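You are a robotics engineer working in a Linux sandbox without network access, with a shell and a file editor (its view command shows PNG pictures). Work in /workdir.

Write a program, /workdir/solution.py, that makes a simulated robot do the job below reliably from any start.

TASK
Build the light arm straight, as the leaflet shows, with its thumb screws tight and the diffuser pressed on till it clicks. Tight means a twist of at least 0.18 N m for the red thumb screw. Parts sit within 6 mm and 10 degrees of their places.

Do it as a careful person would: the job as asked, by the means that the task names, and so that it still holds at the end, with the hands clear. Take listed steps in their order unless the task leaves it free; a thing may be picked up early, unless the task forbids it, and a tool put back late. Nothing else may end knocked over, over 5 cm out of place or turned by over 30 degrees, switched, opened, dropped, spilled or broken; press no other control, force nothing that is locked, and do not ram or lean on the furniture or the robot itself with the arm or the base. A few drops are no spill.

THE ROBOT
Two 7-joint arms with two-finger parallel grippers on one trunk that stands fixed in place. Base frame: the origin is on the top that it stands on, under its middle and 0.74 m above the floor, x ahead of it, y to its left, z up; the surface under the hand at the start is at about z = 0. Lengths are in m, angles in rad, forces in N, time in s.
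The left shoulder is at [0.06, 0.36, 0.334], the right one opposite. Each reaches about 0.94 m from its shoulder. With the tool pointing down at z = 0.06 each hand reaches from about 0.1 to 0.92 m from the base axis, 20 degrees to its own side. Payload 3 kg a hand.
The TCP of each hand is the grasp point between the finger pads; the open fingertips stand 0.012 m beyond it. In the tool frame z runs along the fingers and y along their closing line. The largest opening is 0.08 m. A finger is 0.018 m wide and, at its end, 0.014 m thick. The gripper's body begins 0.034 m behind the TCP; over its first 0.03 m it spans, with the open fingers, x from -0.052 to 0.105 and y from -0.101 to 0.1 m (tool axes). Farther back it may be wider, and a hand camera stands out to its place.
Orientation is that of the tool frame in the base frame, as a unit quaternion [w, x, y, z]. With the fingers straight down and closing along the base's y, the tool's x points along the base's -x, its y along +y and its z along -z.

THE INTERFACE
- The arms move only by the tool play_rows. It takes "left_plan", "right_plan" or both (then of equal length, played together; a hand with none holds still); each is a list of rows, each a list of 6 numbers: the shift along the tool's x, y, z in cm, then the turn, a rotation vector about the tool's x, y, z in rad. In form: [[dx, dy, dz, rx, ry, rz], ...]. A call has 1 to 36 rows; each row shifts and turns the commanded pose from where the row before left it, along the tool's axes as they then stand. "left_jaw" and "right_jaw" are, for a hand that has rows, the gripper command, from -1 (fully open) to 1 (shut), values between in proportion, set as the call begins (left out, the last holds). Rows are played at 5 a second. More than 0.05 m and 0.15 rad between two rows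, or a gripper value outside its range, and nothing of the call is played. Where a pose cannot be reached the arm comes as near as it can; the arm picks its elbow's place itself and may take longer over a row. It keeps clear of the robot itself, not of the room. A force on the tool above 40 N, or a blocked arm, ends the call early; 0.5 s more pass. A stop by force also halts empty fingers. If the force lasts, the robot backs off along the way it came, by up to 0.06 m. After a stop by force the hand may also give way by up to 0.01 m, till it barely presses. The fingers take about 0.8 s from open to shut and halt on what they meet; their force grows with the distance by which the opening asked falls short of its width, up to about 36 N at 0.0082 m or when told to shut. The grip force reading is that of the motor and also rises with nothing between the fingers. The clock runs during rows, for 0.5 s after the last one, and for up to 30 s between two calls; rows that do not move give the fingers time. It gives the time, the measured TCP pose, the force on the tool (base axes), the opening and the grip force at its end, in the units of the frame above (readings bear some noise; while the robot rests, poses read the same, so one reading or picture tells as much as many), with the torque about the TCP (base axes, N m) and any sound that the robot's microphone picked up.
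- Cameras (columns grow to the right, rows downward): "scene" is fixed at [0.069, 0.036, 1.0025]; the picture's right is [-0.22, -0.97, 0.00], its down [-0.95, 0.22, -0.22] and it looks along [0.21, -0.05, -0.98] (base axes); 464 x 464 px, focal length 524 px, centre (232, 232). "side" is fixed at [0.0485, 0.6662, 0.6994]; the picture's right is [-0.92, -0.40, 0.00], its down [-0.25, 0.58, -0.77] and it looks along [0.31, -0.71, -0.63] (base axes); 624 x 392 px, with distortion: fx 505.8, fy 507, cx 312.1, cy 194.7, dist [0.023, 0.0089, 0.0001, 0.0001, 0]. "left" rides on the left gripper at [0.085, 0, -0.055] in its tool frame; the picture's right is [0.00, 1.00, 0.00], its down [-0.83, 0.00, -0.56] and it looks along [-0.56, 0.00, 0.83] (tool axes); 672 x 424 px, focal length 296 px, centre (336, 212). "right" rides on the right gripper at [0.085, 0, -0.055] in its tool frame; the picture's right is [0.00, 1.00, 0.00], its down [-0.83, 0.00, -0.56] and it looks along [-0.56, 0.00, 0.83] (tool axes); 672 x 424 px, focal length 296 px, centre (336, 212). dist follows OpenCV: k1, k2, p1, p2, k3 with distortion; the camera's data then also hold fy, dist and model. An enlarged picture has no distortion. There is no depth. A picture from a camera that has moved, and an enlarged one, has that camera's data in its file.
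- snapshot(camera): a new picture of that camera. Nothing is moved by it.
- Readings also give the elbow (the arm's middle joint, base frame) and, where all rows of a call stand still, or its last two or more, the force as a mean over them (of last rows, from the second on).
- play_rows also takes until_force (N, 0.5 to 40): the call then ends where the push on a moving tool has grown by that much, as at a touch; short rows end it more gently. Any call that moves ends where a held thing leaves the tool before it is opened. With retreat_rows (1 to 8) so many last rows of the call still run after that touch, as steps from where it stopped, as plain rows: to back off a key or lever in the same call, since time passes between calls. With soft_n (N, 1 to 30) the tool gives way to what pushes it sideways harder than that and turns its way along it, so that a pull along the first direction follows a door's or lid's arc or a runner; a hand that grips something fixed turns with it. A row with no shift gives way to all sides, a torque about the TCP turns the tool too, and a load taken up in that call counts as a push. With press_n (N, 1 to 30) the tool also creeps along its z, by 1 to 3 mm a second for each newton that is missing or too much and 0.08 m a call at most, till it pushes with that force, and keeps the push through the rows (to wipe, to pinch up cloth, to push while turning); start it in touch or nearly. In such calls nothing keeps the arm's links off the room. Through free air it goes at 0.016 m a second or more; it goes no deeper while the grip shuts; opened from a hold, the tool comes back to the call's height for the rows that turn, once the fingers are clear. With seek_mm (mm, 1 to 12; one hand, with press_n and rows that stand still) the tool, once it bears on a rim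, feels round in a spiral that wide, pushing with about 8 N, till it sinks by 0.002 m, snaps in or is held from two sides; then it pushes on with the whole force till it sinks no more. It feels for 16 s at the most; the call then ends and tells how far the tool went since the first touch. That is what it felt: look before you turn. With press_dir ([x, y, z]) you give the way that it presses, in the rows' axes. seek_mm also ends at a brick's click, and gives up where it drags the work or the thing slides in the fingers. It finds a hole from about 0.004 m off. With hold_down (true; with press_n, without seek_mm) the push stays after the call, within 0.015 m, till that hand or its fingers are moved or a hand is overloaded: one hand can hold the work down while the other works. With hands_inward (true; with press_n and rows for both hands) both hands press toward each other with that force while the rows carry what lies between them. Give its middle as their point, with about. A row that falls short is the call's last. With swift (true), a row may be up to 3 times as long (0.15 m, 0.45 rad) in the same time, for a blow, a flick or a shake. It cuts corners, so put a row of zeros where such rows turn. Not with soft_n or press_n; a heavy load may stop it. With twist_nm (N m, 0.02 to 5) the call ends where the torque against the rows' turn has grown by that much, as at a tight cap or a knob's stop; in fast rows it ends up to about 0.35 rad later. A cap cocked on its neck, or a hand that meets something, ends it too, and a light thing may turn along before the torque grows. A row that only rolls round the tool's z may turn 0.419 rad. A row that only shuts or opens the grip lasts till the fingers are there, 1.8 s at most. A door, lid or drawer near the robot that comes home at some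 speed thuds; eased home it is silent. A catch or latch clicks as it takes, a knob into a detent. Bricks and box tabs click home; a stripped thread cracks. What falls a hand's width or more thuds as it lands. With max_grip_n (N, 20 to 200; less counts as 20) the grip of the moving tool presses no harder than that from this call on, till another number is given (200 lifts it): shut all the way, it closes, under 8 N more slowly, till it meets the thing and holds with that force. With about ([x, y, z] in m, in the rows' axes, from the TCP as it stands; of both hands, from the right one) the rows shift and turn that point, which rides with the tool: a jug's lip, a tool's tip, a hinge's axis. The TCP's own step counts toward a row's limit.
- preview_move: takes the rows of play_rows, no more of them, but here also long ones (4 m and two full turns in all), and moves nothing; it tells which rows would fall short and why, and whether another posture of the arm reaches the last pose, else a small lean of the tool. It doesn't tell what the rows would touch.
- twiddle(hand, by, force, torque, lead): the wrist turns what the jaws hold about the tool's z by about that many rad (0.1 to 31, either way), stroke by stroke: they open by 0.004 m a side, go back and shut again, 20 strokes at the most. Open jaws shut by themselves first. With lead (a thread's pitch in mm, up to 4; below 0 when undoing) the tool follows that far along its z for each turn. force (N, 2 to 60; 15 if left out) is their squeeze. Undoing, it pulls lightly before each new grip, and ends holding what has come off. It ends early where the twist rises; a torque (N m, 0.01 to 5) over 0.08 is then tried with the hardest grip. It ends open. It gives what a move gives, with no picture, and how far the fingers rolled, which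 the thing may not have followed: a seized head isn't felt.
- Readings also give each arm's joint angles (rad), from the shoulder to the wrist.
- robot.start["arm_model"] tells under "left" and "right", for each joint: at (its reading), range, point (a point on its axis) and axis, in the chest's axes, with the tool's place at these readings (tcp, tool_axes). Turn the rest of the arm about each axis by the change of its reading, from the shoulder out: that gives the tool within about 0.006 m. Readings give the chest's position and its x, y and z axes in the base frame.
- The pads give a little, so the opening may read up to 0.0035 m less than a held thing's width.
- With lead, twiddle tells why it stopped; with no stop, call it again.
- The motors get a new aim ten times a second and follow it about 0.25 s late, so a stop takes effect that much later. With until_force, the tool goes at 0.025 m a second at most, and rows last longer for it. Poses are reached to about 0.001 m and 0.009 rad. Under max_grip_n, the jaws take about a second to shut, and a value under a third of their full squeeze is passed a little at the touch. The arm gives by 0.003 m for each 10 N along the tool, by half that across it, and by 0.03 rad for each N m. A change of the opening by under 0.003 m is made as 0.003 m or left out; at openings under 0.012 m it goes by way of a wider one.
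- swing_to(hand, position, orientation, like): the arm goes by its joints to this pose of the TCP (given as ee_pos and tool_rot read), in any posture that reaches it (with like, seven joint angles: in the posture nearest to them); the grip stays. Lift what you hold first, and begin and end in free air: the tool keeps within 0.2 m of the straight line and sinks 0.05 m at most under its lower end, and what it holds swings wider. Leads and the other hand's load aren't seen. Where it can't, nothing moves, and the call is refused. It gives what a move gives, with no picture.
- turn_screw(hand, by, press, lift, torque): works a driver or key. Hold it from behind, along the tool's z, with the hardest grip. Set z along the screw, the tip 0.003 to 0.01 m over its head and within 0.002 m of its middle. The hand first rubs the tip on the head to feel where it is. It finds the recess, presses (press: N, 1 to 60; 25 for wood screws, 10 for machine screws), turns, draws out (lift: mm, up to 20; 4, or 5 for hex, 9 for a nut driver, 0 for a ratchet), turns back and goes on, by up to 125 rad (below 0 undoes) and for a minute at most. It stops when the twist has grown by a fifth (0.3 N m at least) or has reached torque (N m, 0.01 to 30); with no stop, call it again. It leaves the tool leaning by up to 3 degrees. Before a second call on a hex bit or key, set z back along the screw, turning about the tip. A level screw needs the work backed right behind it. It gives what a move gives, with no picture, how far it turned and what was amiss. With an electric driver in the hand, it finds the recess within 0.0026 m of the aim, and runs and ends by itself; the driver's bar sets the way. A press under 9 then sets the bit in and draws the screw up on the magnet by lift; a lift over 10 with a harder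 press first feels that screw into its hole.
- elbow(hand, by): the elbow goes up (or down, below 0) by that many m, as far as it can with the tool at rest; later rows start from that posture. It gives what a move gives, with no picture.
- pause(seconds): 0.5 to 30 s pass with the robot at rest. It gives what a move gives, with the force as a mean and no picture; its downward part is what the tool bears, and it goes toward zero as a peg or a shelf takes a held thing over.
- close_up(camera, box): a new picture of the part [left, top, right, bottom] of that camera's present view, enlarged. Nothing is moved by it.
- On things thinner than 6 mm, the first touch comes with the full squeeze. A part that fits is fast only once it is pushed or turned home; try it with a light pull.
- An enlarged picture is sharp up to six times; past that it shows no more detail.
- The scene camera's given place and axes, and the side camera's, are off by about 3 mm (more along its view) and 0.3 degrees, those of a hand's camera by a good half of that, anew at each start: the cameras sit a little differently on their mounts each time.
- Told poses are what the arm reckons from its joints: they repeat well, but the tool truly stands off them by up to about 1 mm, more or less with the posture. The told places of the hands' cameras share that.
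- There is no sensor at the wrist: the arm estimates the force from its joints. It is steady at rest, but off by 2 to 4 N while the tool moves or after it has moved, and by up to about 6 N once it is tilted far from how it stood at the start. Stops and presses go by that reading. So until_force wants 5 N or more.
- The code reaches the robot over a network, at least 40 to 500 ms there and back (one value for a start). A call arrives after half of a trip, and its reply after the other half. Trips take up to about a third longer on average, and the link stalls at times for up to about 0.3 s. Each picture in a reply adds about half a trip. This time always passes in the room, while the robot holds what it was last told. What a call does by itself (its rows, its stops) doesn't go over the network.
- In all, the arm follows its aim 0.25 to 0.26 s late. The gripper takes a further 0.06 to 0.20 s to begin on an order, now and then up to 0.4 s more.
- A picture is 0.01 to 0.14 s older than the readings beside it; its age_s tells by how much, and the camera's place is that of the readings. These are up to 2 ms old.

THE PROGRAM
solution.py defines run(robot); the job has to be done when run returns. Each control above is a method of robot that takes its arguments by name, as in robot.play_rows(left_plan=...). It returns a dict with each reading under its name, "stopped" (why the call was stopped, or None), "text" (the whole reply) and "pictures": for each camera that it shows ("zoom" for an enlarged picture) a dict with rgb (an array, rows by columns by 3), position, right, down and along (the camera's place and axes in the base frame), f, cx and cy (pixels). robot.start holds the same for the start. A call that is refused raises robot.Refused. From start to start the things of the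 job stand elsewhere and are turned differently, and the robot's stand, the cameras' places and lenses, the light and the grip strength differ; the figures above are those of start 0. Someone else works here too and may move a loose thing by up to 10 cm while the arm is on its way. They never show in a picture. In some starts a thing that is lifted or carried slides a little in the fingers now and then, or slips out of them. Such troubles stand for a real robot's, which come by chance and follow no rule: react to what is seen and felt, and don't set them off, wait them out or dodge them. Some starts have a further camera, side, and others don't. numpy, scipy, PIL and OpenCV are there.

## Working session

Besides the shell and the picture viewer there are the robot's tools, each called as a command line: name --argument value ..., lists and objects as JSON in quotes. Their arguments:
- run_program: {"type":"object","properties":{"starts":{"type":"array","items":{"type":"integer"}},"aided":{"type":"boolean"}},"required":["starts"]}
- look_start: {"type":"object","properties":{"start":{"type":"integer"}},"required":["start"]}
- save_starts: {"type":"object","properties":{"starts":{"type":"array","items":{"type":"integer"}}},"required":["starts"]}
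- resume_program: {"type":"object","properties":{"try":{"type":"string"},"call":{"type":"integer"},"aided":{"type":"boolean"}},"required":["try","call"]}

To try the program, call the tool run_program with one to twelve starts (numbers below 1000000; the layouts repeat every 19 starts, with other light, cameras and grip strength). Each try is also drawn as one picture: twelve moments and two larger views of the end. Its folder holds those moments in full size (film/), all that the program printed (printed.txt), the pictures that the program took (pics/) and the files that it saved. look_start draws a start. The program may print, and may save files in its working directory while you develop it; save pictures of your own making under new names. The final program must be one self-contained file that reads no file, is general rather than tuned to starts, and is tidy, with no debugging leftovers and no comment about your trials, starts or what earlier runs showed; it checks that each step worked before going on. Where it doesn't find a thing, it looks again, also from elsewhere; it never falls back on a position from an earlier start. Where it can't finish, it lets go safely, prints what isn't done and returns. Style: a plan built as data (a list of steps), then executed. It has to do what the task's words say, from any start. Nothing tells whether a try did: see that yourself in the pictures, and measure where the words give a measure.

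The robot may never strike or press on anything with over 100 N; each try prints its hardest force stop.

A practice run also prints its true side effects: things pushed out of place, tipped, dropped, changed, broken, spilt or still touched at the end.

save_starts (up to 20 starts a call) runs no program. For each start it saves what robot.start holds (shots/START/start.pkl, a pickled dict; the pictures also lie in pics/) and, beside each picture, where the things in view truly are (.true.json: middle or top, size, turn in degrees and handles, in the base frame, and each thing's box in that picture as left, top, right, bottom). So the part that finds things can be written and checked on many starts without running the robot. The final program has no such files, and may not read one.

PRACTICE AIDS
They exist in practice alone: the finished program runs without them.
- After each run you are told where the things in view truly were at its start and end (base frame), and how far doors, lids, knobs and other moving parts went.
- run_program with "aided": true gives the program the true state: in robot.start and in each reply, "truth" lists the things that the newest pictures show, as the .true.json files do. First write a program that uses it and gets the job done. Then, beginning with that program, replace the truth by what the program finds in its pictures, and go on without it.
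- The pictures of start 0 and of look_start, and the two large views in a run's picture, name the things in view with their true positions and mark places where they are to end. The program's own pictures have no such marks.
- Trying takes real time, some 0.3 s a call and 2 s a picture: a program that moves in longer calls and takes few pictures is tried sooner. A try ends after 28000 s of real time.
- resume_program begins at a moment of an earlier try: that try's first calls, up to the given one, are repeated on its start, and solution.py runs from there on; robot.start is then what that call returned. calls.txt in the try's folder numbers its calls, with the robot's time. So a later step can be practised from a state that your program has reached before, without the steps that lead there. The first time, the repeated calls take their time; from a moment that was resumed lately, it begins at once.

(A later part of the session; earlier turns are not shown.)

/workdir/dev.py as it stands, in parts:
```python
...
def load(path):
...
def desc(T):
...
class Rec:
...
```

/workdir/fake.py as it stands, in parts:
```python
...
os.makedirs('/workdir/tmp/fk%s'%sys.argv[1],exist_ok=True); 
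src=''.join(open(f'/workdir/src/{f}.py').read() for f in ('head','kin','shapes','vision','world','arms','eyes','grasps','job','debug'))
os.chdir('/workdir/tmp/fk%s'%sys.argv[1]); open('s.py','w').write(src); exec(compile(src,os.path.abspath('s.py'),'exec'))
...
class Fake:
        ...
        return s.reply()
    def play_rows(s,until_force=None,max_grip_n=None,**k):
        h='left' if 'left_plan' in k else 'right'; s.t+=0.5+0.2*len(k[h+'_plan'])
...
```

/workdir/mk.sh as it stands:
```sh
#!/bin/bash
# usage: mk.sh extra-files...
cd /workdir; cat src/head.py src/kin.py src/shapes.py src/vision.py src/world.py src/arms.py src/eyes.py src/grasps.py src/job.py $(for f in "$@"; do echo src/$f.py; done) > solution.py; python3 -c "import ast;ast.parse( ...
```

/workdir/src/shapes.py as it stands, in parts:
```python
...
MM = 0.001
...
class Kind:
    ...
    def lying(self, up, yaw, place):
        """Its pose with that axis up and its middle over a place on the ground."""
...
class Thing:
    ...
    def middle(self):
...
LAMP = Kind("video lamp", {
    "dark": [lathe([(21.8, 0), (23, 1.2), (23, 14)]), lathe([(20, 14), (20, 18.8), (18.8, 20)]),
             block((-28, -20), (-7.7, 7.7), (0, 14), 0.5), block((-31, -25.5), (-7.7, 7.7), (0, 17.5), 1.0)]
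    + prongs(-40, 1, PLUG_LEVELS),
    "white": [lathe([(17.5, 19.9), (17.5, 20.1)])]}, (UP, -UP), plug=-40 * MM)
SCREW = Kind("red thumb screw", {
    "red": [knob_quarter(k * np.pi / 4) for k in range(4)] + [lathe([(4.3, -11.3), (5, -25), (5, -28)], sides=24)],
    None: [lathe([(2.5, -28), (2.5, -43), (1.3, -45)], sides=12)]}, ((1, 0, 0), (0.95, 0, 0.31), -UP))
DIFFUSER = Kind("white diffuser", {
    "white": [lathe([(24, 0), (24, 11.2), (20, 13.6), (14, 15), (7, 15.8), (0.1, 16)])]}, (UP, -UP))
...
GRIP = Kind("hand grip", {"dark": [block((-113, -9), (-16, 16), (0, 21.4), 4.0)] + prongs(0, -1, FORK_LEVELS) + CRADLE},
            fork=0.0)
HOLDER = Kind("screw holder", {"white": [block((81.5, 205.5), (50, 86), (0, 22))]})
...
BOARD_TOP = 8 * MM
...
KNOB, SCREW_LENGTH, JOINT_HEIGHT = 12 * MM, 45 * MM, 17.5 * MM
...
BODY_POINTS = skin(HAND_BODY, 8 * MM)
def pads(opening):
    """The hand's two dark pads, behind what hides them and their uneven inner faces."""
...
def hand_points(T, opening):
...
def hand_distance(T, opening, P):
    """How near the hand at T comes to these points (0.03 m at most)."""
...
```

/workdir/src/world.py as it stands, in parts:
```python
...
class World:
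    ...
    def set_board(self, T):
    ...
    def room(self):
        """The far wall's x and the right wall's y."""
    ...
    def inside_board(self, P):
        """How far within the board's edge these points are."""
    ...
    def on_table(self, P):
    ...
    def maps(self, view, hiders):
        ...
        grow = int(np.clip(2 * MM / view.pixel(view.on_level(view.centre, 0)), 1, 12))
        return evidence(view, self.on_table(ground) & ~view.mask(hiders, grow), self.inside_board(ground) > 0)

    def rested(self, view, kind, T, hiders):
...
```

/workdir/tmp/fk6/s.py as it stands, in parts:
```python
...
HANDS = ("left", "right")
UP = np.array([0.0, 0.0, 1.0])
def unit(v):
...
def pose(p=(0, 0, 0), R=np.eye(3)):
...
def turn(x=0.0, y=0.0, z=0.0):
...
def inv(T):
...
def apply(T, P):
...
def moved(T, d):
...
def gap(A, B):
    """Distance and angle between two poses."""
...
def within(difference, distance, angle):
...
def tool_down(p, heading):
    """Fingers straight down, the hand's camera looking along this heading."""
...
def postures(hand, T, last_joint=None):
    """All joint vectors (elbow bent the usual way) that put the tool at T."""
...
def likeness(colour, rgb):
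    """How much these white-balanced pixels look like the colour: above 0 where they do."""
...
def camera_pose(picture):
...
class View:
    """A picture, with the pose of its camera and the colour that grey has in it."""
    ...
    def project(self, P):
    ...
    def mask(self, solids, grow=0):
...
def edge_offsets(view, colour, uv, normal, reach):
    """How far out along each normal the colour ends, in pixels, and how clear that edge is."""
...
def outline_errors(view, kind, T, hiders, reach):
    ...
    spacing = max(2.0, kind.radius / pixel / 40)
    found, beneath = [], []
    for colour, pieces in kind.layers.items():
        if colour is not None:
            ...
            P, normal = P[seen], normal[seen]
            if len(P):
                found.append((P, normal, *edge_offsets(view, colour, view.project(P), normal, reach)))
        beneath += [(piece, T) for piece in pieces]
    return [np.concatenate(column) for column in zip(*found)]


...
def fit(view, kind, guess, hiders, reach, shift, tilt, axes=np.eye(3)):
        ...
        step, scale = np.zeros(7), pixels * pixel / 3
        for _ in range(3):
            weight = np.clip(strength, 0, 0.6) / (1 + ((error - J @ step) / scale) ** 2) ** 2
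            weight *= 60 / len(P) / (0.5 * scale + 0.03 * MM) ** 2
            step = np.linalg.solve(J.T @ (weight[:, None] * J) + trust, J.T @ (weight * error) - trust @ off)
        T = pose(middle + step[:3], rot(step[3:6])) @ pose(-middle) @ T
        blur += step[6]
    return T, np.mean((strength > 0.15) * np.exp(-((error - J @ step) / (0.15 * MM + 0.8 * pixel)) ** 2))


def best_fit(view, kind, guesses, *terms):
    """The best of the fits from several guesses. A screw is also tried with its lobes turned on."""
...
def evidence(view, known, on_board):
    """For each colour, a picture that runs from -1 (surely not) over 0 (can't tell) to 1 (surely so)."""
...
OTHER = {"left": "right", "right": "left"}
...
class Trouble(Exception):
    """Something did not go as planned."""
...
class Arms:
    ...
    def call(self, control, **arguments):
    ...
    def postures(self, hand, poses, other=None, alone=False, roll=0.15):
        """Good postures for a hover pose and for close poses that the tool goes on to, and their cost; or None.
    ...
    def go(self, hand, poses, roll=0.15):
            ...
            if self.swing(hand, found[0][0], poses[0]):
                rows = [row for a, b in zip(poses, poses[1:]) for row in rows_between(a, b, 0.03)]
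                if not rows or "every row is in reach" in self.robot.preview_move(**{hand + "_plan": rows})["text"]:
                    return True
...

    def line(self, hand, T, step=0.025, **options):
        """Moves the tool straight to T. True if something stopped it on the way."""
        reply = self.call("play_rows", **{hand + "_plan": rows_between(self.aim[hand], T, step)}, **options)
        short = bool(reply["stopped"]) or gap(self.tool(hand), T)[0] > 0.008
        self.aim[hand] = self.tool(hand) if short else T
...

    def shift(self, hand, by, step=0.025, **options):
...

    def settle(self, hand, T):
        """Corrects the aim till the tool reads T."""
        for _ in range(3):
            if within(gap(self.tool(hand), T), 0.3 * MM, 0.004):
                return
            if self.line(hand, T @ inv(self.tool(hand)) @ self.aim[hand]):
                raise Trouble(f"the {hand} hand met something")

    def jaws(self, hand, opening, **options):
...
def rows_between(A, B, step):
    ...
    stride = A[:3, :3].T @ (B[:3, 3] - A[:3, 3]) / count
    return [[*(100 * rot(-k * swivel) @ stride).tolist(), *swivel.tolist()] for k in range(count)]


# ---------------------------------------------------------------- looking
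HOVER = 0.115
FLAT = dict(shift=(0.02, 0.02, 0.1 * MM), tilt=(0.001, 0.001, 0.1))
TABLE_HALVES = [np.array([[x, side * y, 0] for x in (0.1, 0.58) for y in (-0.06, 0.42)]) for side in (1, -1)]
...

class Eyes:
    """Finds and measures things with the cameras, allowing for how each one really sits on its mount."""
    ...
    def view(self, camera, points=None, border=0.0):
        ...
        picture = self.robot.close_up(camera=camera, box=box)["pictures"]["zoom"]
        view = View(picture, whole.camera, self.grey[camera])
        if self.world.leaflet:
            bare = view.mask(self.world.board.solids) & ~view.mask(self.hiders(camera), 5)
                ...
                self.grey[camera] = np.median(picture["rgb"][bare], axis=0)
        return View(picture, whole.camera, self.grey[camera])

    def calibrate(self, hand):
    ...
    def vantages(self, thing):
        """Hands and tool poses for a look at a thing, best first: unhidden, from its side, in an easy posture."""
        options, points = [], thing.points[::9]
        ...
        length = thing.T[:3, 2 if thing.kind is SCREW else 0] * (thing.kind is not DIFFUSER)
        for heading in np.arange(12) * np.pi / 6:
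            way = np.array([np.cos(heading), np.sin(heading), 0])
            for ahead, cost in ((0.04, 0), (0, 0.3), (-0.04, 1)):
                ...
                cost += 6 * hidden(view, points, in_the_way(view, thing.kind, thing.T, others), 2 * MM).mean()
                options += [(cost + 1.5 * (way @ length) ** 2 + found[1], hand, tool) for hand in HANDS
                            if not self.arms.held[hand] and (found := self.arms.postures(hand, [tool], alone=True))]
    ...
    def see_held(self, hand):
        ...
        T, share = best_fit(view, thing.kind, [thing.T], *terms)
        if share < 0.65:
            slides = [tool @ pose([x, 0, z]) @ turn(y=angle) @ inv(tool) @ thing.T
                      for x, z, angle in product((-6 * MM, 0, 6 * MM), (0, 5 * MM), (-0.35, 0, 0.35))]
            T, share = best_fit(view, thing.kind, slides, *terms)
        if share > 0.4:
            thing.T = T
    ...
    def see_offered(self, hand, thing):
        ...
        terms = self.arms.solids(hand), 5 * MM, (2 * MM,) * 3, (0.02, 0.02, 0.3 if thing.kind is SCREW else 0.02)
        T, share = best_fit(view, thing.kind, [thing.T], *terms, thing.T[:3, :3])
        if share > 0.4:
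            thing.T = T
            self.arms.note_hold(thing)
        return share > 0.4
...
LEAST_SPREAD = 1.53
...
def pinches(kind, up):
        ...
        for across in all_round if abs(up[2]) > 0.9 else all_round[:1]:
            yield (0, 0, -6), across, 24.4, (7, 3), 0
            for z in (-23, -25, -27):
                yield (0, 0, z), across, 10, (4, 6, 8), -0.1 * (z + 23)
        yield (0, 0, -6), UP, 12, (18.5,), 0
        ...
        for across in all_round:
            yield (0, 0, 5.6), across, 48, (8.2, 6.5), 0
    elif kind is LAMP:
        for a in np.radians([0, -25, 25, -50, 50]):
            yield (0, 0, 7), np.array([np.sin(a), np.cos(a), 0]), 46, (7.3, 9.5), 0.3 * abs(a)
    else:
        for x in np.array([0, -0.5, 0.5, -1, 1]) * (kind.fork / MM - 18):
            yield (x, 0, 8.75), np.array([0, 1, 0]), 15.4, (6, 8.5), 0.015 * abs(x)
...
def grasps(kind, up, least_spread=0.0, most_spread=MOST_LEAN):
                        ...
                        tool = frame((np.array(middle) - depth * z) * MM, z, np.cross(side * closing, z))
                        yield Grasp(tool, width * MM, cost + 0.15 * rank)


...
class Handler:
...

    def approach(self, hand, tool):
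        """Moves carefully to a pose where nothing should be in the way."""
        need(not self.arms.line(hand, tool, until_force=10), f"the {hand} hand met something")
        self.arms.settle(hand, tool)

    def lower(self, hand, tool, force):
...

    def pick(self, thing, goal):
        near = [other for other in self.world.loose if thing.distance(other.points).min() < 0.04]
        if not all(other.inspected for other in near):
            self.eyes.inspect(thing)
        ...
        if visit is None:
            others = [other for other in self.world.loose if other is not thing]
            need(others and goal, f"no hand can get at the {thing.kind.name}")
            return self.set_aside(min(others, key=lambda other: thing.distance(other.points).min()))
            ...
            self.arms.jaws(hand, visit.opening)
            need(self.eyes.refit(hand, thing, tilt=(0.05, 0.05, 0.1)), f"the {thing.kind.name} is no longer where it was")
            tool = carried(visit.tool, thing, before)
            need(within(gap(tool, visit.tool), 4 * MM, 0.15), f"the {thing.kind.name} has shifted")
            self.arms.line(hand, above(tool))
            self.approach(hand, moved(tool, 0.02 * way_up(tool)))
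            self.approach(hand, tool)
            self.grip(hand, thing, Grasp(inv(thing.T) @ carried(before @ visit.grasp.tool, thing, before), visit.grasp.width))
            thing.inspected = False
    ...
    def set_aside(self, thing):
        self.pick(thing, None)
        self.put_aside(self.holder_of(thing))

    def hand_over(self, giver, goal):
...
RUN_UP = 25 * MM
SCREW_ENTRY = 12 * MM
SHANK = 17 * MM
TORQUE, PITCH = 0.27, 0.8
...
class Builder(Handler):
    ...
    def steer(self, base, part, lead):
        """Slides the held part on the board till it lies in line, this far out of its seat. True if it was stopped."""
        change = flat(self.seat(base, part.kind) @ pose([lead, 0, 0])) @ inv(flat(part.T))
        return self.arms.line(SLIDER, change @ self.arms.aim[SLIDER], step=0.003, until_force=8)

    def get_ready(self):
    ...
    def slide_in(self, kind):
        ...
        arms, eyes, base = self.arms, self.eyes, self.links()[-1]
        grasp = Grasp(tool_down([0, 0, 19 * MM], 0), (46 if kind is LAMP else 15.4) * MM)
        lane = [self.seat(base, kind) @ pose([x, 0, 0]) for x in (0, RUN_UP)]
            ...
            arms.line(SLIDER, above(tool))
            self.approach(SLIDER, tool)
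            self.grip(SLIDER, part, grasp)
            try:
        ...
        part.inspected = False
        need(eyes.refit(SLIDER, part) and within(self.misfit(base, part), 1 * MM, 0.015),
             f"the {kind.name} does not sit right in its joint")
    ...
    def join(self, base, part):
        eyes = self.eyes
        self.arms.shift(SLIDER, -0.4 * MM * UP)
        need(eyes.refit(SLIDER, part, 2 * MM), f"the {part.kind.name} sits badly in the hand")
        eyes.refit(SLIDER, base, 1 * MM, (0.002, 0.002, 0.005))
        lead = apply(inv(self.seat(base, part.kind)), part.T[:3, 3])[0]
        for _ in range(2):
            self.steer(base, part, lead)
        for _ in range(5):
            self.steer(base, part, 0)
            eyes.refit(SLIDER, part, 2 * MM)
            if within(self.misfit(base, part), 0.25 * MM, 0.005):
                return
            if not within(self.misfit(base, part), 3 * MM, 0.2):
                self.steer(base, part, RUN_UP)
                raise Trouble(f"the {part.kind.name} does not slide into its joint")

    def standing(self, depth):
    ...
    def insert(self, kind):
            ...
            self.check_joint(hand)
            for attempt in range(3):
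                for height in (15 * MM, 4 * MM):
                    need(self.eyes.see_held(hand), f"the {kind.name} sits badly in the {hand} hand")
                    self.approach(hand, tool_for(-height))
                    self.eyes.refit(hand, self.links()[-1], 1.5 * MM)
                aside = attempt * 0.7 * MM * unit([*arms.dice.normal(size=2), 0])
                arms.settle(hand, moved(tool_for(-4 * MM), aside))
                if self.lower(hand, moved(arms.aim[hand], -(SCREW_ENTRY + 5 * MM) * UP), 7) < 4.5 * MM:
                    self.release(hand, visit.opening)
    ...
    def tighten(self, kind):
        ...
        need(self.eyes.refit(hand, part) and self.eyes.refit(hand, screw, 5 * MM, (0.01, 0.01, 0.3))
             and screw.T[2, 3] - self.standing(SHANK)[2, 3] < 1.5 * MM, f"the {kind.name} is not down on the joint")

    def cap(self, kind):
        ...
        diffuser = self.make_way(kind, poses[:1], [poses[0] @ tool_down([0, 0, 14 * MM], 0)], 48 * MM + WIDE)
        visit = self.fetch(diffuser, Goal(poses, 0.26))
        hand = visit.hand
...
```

View /workdir/tmp/sv.png

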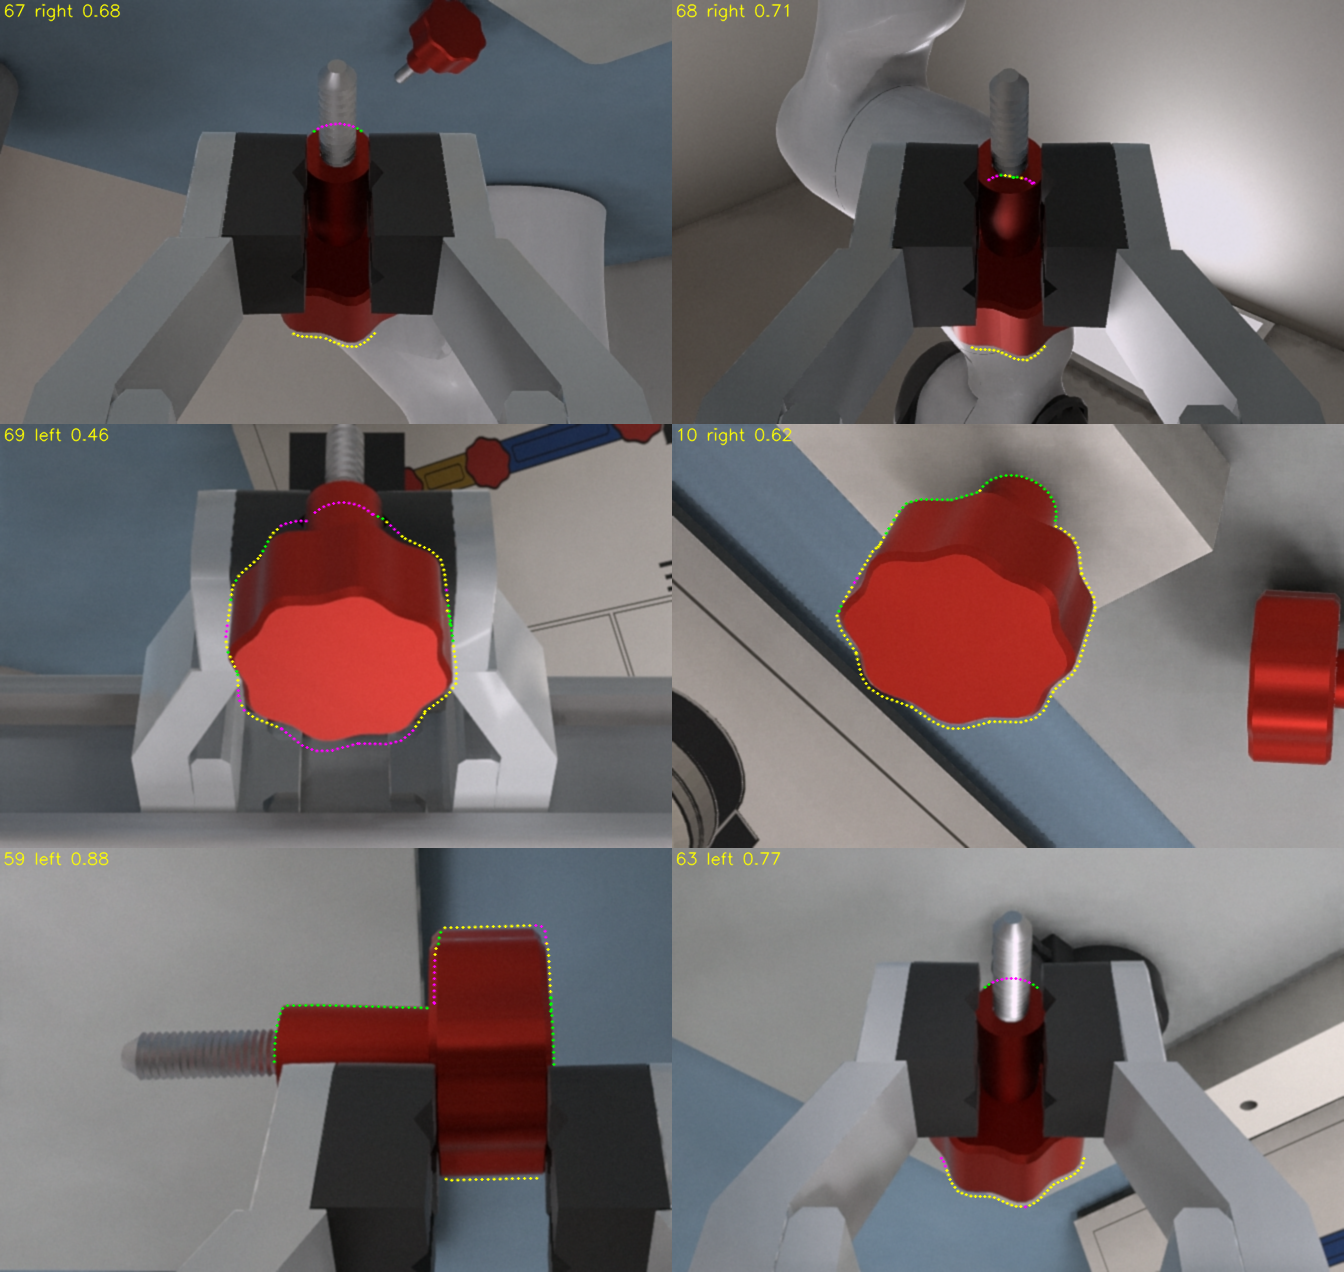

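```bash
cd /workdir && cat > t4.py <<'E'
exec(open('dev.py').read())
r=Rec('012_start15',63); f=pickle.load(open('runs/012_start15/f063.pkl','rb'))
g=Grasp(inv(f['T'])@r.tool,0.0095); print(desc(g.tool), g.tool[:3,2])
for o in grasps(SCREW,-g.tool[:3,2],LEAST_SPREAD,np.pi):
    if -o.tool[2,2]>=np.cos(0.26): print(np.round(o.tool[:3,3]*1000,1),np.round(o.tool[:3,2],2),'par %.2f'%(o.tool[:3,1]@g.tool[:3,1]),hands_fit(g,o),[ (round(1000*hand_distance(a.tool,a.width+s,hand_points(b.tool,b.width+s)),1),round(1000*hand_distance(a.tool,a.width,apply(b.tool,BODY_POINTS)),1)) for a,b in ((g,o),(o,g)) for s in (0,WIDE)]) if abs(o.tool[:3,1]@g.tool[:3,1])>0.95 and o.width>0.02 else None
print('mounts')
w=r.world
for K,p,yaw in ((LAMP,[0.254,-0.270,0],8),(DIFFUSER,[0.135,-0.217,0],0),(LAMP,[0.158,-0.255,0],87),(SCREW,[0.141,-0.238,0],-58)):
    w.set_board(pose([0.315,0.0935,0.008])@turn(z=-np.pi/2)); w.built=[Thing(GRIP,w.board.T)]; t=Thing(K,K.lying(K.ups[0],np.radians(yaw),np.array(p))); w.loose=[t]; pl=Planner(r.arms,w); r.arms.reading['left_joint angles']=r.arms.parked['left']; r.arms.reading['right_joint angles']=r.arms.parked['right']
    n=0; print(K.name,'inside',w.inside_board(t.points).max())
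    for gr in sorted(grasps(K,t.T[2,:3]),key=lambda g:strain(g,t.T@g.tool))[:400:16]:
        tool=t.T@gr.tool; a,b=pl.room(tool,gr.width+NARROW,[t])
        print('  ',np.round(tool[:3,3]*1000),np.round(tool[:3,2],2),np.round(tool[:3,1],2),'ground %.1f least %.1f'%(a*1000,b*1000),clears_itself(K,gr),[bool(r.arms.postures(h,[above(tool),tool],alone=True)) for h in HANDS],[len(postures(h,tool)) for h in HANDS])
E
python3 t4.py
```

```text
[  0.59  -3.22 -20.85] yaw 76.88 up [-88.33  -0.69] [-0.1926  0.9809  0.0266]
[0. 0. 1.] [ 0.  0. -1.] par -1.00 False [(np.float64(0.6), np.float64(15.5)), (np.float64(0.5), np.float64(15.5)), (np.float64(0.6), np.float64(15.8)), (np.float64(0.5), np.float64(15.8))]
[ 0.  0. -3.] [ 0.  0. -1.] par -1.00 False [(np.float64(-3.3), np.float64(11.6)), (np.float64(-3.3), np.float64(11.6)), (np.float64(-3.4), np.float64(11.8)), (np.float64(-3.5), np.float64(11.8))]
[0. 0. 1.] [ 0.  0. -1.] par 1.00 False [(np.float64(0.6), np.float64(21.2)), (np.float64(0.5), np.float64(21.2)), (np.float64(0.6), np.float64(18.1)), (np.float64(0.5), np.float64(18.1))]
[ 0.  0. -3.] [ 0.  0. -1.] par 1.00 False [(np.float64(-3.2), np.float64(17.2)), (np.float64(-3.3), np.float64(17.2)), (np.float64(-3.4), np.float64(14.8)), (np.float64(-3.5), np.float64(14.8))]
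[-0.2  1.2  0.9] [ 0.03 -0.17 -0.98] par -1.00 False [(np.float64(-0.2), np.float64(21.4)), (np.float64(-0.3), np.float64(21.4)), (np.float64(-0.1), np.float64(25.0)), (np.float64(-0.2), np.float64(25.0))]
[-0.1  0.5 -3. ] [ 0.03 -0.17 -0.98] par -1.00 False [(np.float64(-3.9), np.float64(18.1)), (np.float64(-4.0), np.float64(18.1)), (np.float64(-3.5), np.float64(21.0)), (np.float64(-3.6), np.float64(21.0))]
[-0.2  1.2  0.9] [ 0.03 -0.17 -0.98] par 1.00 False [(np.float64(-0.2), 30.0), (np.float64(-0.3), 30.0), (np.float64(-0.1), np.float64(27.4)), (np.float64(-0.2), np.float64(27.4))]
[-0.1  0.5 -3. ] [ 0.03 -0.17 -0.98] par 1.00 False [(np.float64(-3.9), 30.0), (np.float64(-4.0), 30.0), (np.float64(-3.5), np.float64(25.6)), (np.float64(-3.6), np.float64(25.6))]
mounts
video lamp inside -0.005331299240955212
   [ 266. -268.   14.] [ 0.  0. -1.] [-0.14  0.99  0.  ] ground -5.7 least 34.5 True [True, True] [71, 185]
   [ 268. -269.   14.] [-0.17  0.05 -0.98] [0.29 0.96 0.  ] ground -6.7 least 49.5 True [True, False] [69, 163]
   [ 266. -268.   16.] [ 0.  0. -1.] [-0.54  0.84  0.  ] ground -3.5 least 37.2 True [False, False] [48, 185]
   [ 268. -269.   16.] [-0.17  0.05 -0.98] [0.29 0.96 0.  ] ground -4.5 least 51.7 True [True, False] [69, 167]
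   [ 266. -268.   16.] [ 0.  0. -1.] [-0.85  0.53  0.  ] ground -3.5 least 29.3 True [True, True] [47, 198]
   [ 268. -266.   14.] [-0.18 -0.29 -0.94] [-0.85  0.53  0.  ] ground -6.4 least 43.6 True [True, False] [56, 162]
   [ 265. -271.   16.] [ 0.18  0.29 -0.94] [-0.85  0.53 -0.  ] ground -1.3 least 19.4 False [True, False] [36, 152]
   [ 271. -268.   15.] [-0.5  -0.07 -0.87] [-0.14  0.99  0.  ] ground -6.2 least 74.7 True [False, True] [68, 111]
   [ 262. -271.   15.] [ 0.42  0.27 -0.87] [-0.54  0.84  0.  ] ground -6.2 least -0.8 True [False, False] [38, 0]
   [ 270. -266.   13.] [-0.54 -0.35 -0.77] [-0.54  0.84  0.  ] ground -8.5 least 84.7 True [False, False] [79, 113]
   [ 264. -272.   13.] [ 0.34  0.55 -0.77] [-0.85  0.53 -0.  ] ground -12.2 least 9.3 False [False, False] [14, 140]
   [ 263. -273.   14.] [ 0.34  0.55 -0.77] [-0.85  0.53 -0.  ] ground -10.5 least 8.5 False [False, False] [10, 137]
white diffuser inside -0.016000000000000042
   [ 135. -217.   14.] [ 0.  0. -1.] [0. 1. 0.] ground 1.8 least -2.8 True [False, False] [78, 100]
   [ 136. -216.   14.] [-0.15 -0.09 -0.98] [-0.5   0.87 -0.  ] ground 0.8 least 4.5 True [False, False] [58, 135]
   [ 134. -216.   14.] [ 0.15 -0.09 -0.98] [-0.5  -0.87  0.  ] ground 0.8 least -0.5 True [False, False] [97, 141]
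   [ 136. -217.   12.] [-0.17  0.   -0.98] [0. 1. 0.] ground -0.9 least -3.9 True [True, False] [85, 122]
   [ 134. -216.   12.] [ 0.09 -0.15 -0.98] [-0.87 -0.5  -0.  ] ground -7.1 least 12.6 True [False, False] [93, 151]
   [ 137. -216.   13.] [-0.3  -0.17 -0.94] [-0.5   0.87  0.  ] ground -0.0 least 4.8 True [True, False] [73, 86]
   [ 134. -219.   12.] [ 0.17  0.3  -0.94] [-0.87  0.5   0.  ] ground -6.1 least -3.5 True [False, False] [47, 0]
   [ 134. -215.   12.] [ 0.17 -0.3  -0.94] [-0.87 -0.5  -0.  ] ground -6.1 least 13.3 True [True, False] [193, 131]
   [ 133. -213.   13.] [ 0.25 -0.43 -0.87] [-0.87 -0.5   0.  ] ground -3.6 least 14.5 True [False, False] [340, 104]
   [ 138. -217.   11.] [-0.5   0.   -0.87] [0. 1. 0.] ground -2.2 least -3.1 True [True, False] [86, 98]
   [ 135. -220.   11.] [ 0.    0.5  -0.87] [-1.  0.  0.] ground -10.2 least -16.5 True [False, False] [57, 16]
   [ 135. -212.   12.] [-0.   -0.64 -0.77] [-1.  0.  0.] ground -9.2 least 18.6 True [False, False] [178, 102]
   [ 131. -215.   11.] [ 0.56 -0.32 -0.77] [-0.5  -0.87  0.  ] ground -2.5 least -2.0 True [False, False] [243, 122]
   [ 135. -221.   11.] [ 0.    0.64 -0.77] [-1.  0.  0.] ground -14.2 least -15.9 True [False, False] [54, 89]
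video lamp inside 0.005052161300829194
   [ 159. -243.   14.] [ 0.  0. -1.] [-1.    0.05  0.  ] ground -5.7 least 9.9 True [False, False] [54, 90]
   [ 159. -241.   14.] [-0.08 -0.15 -0.98] [-0.88  0.47  0.  ] ground 1.3 least 20.7 True [False, False] [66, 137]
   [ 159. -243.   16.] [ 0.  0. -1.] [-0.93 -0.37  0.  ] ground -3.5 least -5.6 True [False, False] [80, 81]
   [ 159. -241.   16.] [-0.08 -0.15 -0.98] [-0.88  0.47  0.  ] ground 3.5 least 22.8 True [False, False] [66, 145]
   [ 159. -243.   16.] [ 0.  0. -1.] [-0.68 -0.73  0.  ] ground -3.5 least -12.1 True [False, False] [84, 69]
   [ 157. -241.   14.] [ 0.25 -0.23 -0.94] [-0.68 -0.73  0.  ] ground -7.5 least -12.1 True [False, False] [142, 188]
   [ 161. -245.   16.] [-0.25  0.23 -0.94] [-0.68 -0.73 -0.  ] ground -5.4 least -12.1 False [False, False] [72, 131]
   [ 159. -238.   15.] [-0.03 -0.5  -0.87] [-1.    0.05  0.  ] ground -6.2 least 13.1 True [True, False] [307, 80]
   [ 160. -247.   15.] [-0.19  0.46 -0.87] [-0.93 -0.37  0.  ] ground -6.2 least -12.3 True [False, False] [64, 128]
   [ 157. -238.   13.] [ 0.24 -0.6  -0.77] [-0.93 -0.37  0.  ] ground -8.5 least -3.8 True [False, False] [218, 93]
   [ 162. -246.   13.] [-0.47  0.44 -0.77] [-0.68 -0.73 -0.  ] ground -12.2 least -12.0 False [False, False] [58, 117]
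   [ 163. -247.   14.] [-0.47  0.44 -0.77] [-0.68 -0.73 -0.  ] ground -10.5 least -11.7 False [False, False] [58, 110]
red thumb screw inside -0.008438085007930862
   [ 155. -229.   20.] [-0. -0. -1.] [ 0.53 -0.85  0.  ] ground 8.0 least 12.9 False [False, False] [84, 92]
   [ 153. -227.   31.] [ 0.09 -0.15 -0.98] [0.85 0.53 0.  ] ground 11.1 least 13.5 True [False, False] [91, 134]
   [ 158. -235.   30.] [-0.18  0.29 -0.94] [0.85 0.53 0.  ] ground 9.0 least 4.1 True [False, False] [78, 134]
   [ 141. -238.   21.] [-0. -0. -1.] [ 0.53 -0.85  0.  ] ground 8.9 least 0.6 True [False, False] [88, 72]
   [ 137. -240.   17.] [-0. -0. -1.] [ 0.53 -0.85  0.  ] ground 4.9 least -2.9 True [False, False] [88, 73]
   [ 138. -240.   20.] [ 0.29  0.18 -0.94] [ 0.53 -0.85  0.  ] ground 7.1 least -3.5 True [False, False] [82, 0]
   [ 137. -240.   19.] [-0. -0. -1.] [ 0.53 -0.85  0.  ] ground 6.9 least -2.4 True [False, False] [88, 71]
   [ 138. -240.   17.] [-0.29 -0.18 -0.94] [ 0.53 -0.85  0.  ] ground 3.4 least -2.8 True [True, False] [105, 118]
   [ 137. -240.   16.] [ 0.42  0.26 -0.87] [ 0.53 -0.85  0.  ] ground 3.0 least -5.8 True [False, False] [76, 0]
   [ 136. -241.   18.] [ 0.42  0.26 -0.87] [ 0.53 -0.85  0.  ] ground 4.8 least -5.0 True [False, False] [76, 0]
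   [ 151. -232.   18.] [ 0.55  0.34 -0.77] [ 0.53 -0.85  0.  ] ground 5.3 least -9.6 False [False, False] [75, 34]
   [ 157. -228.   15.] [-0.55 -0.34 -0.77] [ 0.53 -0.85  0.  ] ground -17.6 least 11.7 False [True, False] [112, 89]
   [ 145. -236.   19.] [-0.55 -0.34 -0.77] [ 0.53 -0.85  0.  ] ground -13.7 least 1.8 False [True, False] [113, 90]
   [ 140. -238.   18.] [-0.55 -0.34 -0.77] [ 0.53 -0.85  0.  ] ground -15.3 least -2.2 False [True, False] [115, 89]
```

```bash
cd /workdir && cat > tmp/ed1.py <<'E'
import re
def sub(f,a,b,n=1):
    p=f'/workdir/src/{f}.py'; s=open(p).read(); assert s.count(a)>=1,(f,a); assert n==0 or s.count(a)==n,(f,a,s.count(a)); open(p,'w').write(s.replace(a,b))
E
cat > tmp/e.py <<'E'
exec(open('/workdir/tmp/ed1.py').read())
# settling
sub('arms','''    def line(self, hand, T, step=0.025, **options):
        """Moves the tool straight to T. True if something stopped it on the way."""
        reply = self.call("play_rows", **{hand + "_plan": rows_between(self.aim[hand], T, step)}, **options)
''','''    def line(self, hand, T, step=0.025, via=(), **options):
        """Moves the tool straight to T. True if something stopped it on the way."""
        reply = self.call("play_rows", **{hand + "_plan": rows_through([self.aim[hand], *via, T], step)}, **options)
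''')
sub('arms','''    def settle(self, hand, T):
        """Corrects the aim till the tool reads T."""
        for _ in range(3):
            if within(gap(self.tool(hand), T), 0.3 * MM, 0.004):
                return
            if self.line(hand, T @ inv(self.tool(hand)) @ self.aim[hand]):
                raise Trouble(f"the {hand} hand met something")
''','''    def settle(self, hand, T, away=None, slack=0.45 * MM):
        """Comes to T anew till the tool reads T. The arm passes over small steps, so each try starts a little way off."""
        aim, away = T, -T[:3, 2] if away is None else away
        for _ in range(4):
            if within(gap(self.tool(hand), T), slack, 20 * slack):
                return
            if self.line(hand, aim, via=[moved(aim, 2.5 * MM * away)]):
                raise Trouble(f"the {hand} hand met something")
            aim = moved(aim, (T - self.tool(hand))[:3, 3] / 2)
''')
sub('arms','''                rows = [row for a, b in zip(poses, poses[1:]) for row in rows_between(a, b, 0.03)]
''','''                rows = rows_through(poses, 0.03)
''')
sub('arms','''*swivel.tolist()] for k in range(count)]
''','''*swivel.tolist()] for k in range(count)]


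def rows_through(poses, step):
    return [row for a, b in zip(poses, poses[1:]) for row in rows_between(a, b, step)]
''')
# picture pose
sub('eyes','''        view = View(picture, whole.camera, self.grey[camera])
        if self.world.leaflet:''','''        told = self.told[camera]
        view = View(picture, camera_pose(picture) @ inv(told) @ self.error[camera] @ told, self.grey[camera])
        if self.world.leaflet:''')
sub('eyes','''        return View(picture, whole.camera, self.grey[camera])
''','''        return View(picture, view.camera, self.grey[camera])
''')
sub('eyes','''best first: unhidden, from its side, in an easy posture."""''','''best first: unhidden, in an easy posture, from a telling side."""''')
sub('eyes','''        for heading in np.arange(12) * np.pi / 6:
            way =''','''        slant = 0.8 if thing.kind is SCREW else 0
        for heading in np.arange(12) * np.pi / 6:
            way =''')
sub('eyes','''cost + 1.5 * (way @ length) ** 2 + found[1]''','''cost + 2 * (abs(way @ length) - slant) ** 2 + found[1]''')
sub('eyes','''        if share < 0.65:
            slides = [tool @ pose([x, 0, z]) @ turn(y=angle) @ inv(tool) @ thing.T
                      for x, z, angle in product((-6 * MM, 0, 6 * MM), (0, 5 * MM), (-0.35, 0, 0.35))]
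            T, share = best_fit(view, thing.kind, slides, *terms)
        if share > 0.4:''','''        if share < 0.65:
            T, share = max((T, share + 0.1), best_fit(view, thing.kind, slides(thing.T, tool), *terms), key=lambda pair: pair[1])
        if share > 0.4:''')
sub('eyes','''        T, share = best_fit(view, thing.kind, [thing.T], *terms, thing.T[:3, :3])
''','''        T, share = best_fit(view, thing.kind, [thing.T], *terms, thing.T[:3, :3])
        if share < 0.65:
            T, share = best_fit(view, thing.kind, slides(thing.T, self.arms.tool(OTHER[hand])), *terms, thing.T[:3, :3])
''')
sub('eyes','''class Eyes:''','''def slides(T, tool):
    """Poses that a thing may have slid to from T between the pads."""
    return [tool @ pose([x, 0, z]) @ turn(y=angle) @ inv(tool) @ T
            for x, z, angle in product((-6 * MM, 0, 6 * MM), (0, 5 * MM), (-0.3, 0, 0.3))]


class Eyes:''')
sub('vision','''    found, beneath = [], []
''','''    found, beneath = [], [(piece, T) for piece in kind.layers.get(None, ())]
''')
sub('vision','''            if len(P):
                found.append((P, normal, *edge_offsets(view, colour, view.project(P), normal, reach)))
        beneath += [(piece, T) for piece in pieces]
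''','''            if len(P):
                found.append((P, normal, *edge_offsets(view, colour, view.project(P), normal, reach)))
            beneath += [(piece, T) for piece in pieces]
''')
# holder
sub('world','''        return evidence(view, self.on_table(ground) & ~view.mask(hiders, grow), self.inside_board(ground) > 0)
''','''        known = self.on_table(ground) & ~view.mask([pair for pair in hiders if pair[0] not in HOLDER.solids], grow)
        holder = view.mask(self.holder.solids, grow)
        maps = evidence(view, known & ~holder, self.inside_board(ground) > 0)
        maps["red"] += known * holder * np.clip(likeness("red", view.rgb) / 0.2, 0, 1)
        return maps
''')
# grasps
sub('grasps','''24.4, (7, 3), 0
            for z in (-23, -25, -27):
                yield (0, 0, z), across, 10, (4, 6, 8), -0.1 * (z + 23)''','''24.4, (7, 3, 9.5), 0
            for z in (-24, -26, -22):
                yield (0, 0, z), across, 10, (4, 6, 8), 0.1 * abs(z + 24)''')
sub('grasps','(8.2, 6.5), 0','(8.2, 6.5, 10.5), 0')
sub('grasps','''(7.3, 9.5), 0.3 * abs(a)
''','''(7.3, 9.5), 0.3 * abs(a)
        yield (-36, 0, 12.5), np.array([0, 1, 0]), 16, (6, 9), 0.6
''')
sub('grasps','''                        yield Grasp(tool, width * MM, cost + 0.15 * rank)
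''','''                        knob_hidden = kind is SCREW and tool[2, 0] < -0.5 and middle[2] < -KNOB / MM
                        yield Grasp(tool, width * MM, cost + 0.15 * rank + 0.8 * knob_hidden)
''')
# job
sub('job','''    def approach(self, hand, tool):
        """Moves carefully to a pose where nothing should be in the way."""
        need(not self.arms.line(hand, tool, until_force=10), f"the {hand} hand met something")
        self.arms.settle(hand, tool)
''','''    def approach(self, hand, tool, slack=0.7 * MM):
        """Moves carefully to a pose where nothing should be in the way."""
        need(not self.arms.line(hand, tool, until_force=10), f"the {hand} hand met something")
        self.arms.settle(hand, tool, slack=slack)
''')
sub('job','''            others = [other for other in self.world.loose if other is not thing]
''','''            others = [other for other in near if other is not thing]
''')
sub('job','''            need(self.eyes.refit(hand, thing, tilt=(0.05, 0.05, 0.1)), f"the {thing.kind.name} is no longer where it was")
            tool = carried(visit.tool, thing, before)
            need(within(gap(tool, visit.tool), 4 * MM, 0.15), f"the {thing.kind.name} has shifted")
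            self.arms.line(hand, above(tool))
            self.approach(hand, moved(tool, 0.02 * way_up(tool)))
            self.approach(hand, tool)
''','''            need(self.eyes.refit(hand, thing, tilt=(0.05, 0.05, 0.1)) or self.eyes.recognise(hand, thing),
                 f"the {thing.kind.name} is no longer where it was")
            tool = carried(visit.tool, thing, before)
            if not within(gap(tool, visit.tool), 2.5 * MM, 0.1):
                return
            self.arms.line(hand, above(tool))
            self.approach(hand, tool)
''')
sub('job','''        self.pick(thing, None)
        self.put_aside(self.holder_of(thing))
''','''        for _ in range(3):
            self.pick(thing, None)
            if hand := self.holder_of(thing):
                return self.put_aside(hand)
        raise Trouble(f"the {thing.kind.name} can't be made out")
''')
sub('job','''    def pick(self, thing, goal):
''','''    def pick(self, thing, goal):
        """Picks a thing up, unless a last look or a neighbour in the way calls for a new plan."""
''')
sub('job','''        """Slides the held part on the board till it lies in line, this far out of its seat. True if it was stopped."""
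        change = flat(self.seat(base, part.kind) @ pose([lead, 0, 0])) @ inv(flat(part.T))
        return self.arms.line(SLIDER, change @ self.arms.aim[SLIDER], step=0.003, until_force=8)
''','''        """Slides the held part on the board till it lies in line, this far out of its seat."""
        arms, seat = self.arms, self.seat(base, part.kind)
        there = flat(seat @ pose([lead, 0, 0])) @ inv(flat(part.T)) @ arms.tool(SLIDER)
        tool = pose([*there[:2, 3], SLIDE_HEIGHT + BOARD_TOP], flat(there @ turn(y=np.pi))[:3, :3]) @ turn(y=np.pi)
        if not arms.line(SLIDER, tool, step=0.003, until_force=15):
            arms.settle(SLIDER, tool, seat[:3, 0], 0.35 * MM)
''')
sub('job','''        grasp = Grasp(tool_down([0, 0, 19 * MM], 0),''','''        grasp = Grasp(tool_down([0, 0, SLIDE_HEIGHT], 0),''')
sub('job','''SCREW_ENTRY = 12 * MM
''','''SLIDE_HEIGHT = 19 * MM
SCREW_ENTRY = 12 * MM
''')
sub('job','''            self.approach(SLIDER, tool)
''','''            self.approach(SLIDER, tool, 0.4 * MM)
''')
sub('job','''within(self.misfit(base, part), 1 * MM, 0.015),''','''within(self.misfit(base, part), 1.2 * MM, 0.02),''')
sub('job','''        self.arms.shift(SLIDER, -0.4 * MM * UP)
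''','')
sub('job','''        for _ in range(2):
            self.steer(base, part, lead)
        for _ in range(5):
            self.steer(base, part, 0)
            eyes.refit(SLIDER, part, 2 * MM)
            if within(self.misfit(base, part), 0.25 * MM, 0.005):
                return
            if not within(self.misfit(base, part), 3 * MM, 0.2):
                self.steer(base, part, RUN_UP)
                raise Trouble(f"the {part.kind.name} does not slide into its joint")
''','''        self.steer(base, part, lead)
        for _ in range(4):
            self.steer(base, part, 0)
            eyes.refit(SLIDER, part, 2 * MM)
            if within(self.misfit(base, part), 0.6 * MM, 0.01):
                return
        if not within(self.misfit(base, part), 3 * MM, 0.2):
            self.steer(base, part, RUN_UP)
            raise Trouble(f"the {part.kind.name} does not slide into its joint")
''')
sub('job','''            for attempt in range(3):
                for height in (15 * MM, 4 * MM):
                    need(self.eyes.see_held(hand), f"the {kind.name} sits badly in the {hand} hand")
                    self.approach(hand, tool_for(-height))
                    self.eyes.refit(hand, self.links()[-1], 1.5 * MM)
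                aside = attempt * 0.7 * MM * unit([*arms.dice.normal(size=2), 0])
                arms.settle(hand, moved(tool_for(-4 * MM), aside))
''','''            for aside in (0, 1.2 * MM, -1.2 * MM):
                for height in (15 * MM, 4 * MM):
                    need(self.eyes.see_held(hand), f"the {kind.name} sits badly in the {hand} hand")
                    self.approach(hand, tool_for(-height))
                self.eyes.refit(hand, self.links()[-1], 1.5 * MM)
                arms.settle(hand, tool_for(-4 * MM) @ pose([aside, 0, 0]), slack=0.35 * MM)
''')
sub('job','''self.standing(SHANK)[2, 3] < 1.5 * MM''','''self.standing(SHANK)[2, 3] < 2.5 * MM''')
sub('job','''        visit = self.fetch(diffuser, Goal(poses, 0.26))''','''        visit = self.fetch(diffuser, Goal(poses, 0.6))''')
E
python3 tmp/e.py && ./mk.sh debug && sed -i 's/def play_rows(s,until_force=None,max_grip_n=None,\*\*k)/def play_rows(s,until_force=None,max_grip_n=None,**k)/' fake.py && (for i in 8 11 18; do OMP_NUM_THREADS=1 python3 fake.py $i 2>&1 | grep -v "Done:" ; done > tmp/fa.txt & for i in 12 16 17; do OMP_NUM_THREADS=1 python3 fake.py $i 2>&1 | grep -v "Done:"; done > tmp/fb.txt; wait); cat tmp/fa.txt tmp/fb.txt
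```

```text
1982 solution.py
Still running in the background as job /tmp/bash_jobs.1000/1bf5461f8502 (pid 3557).
```

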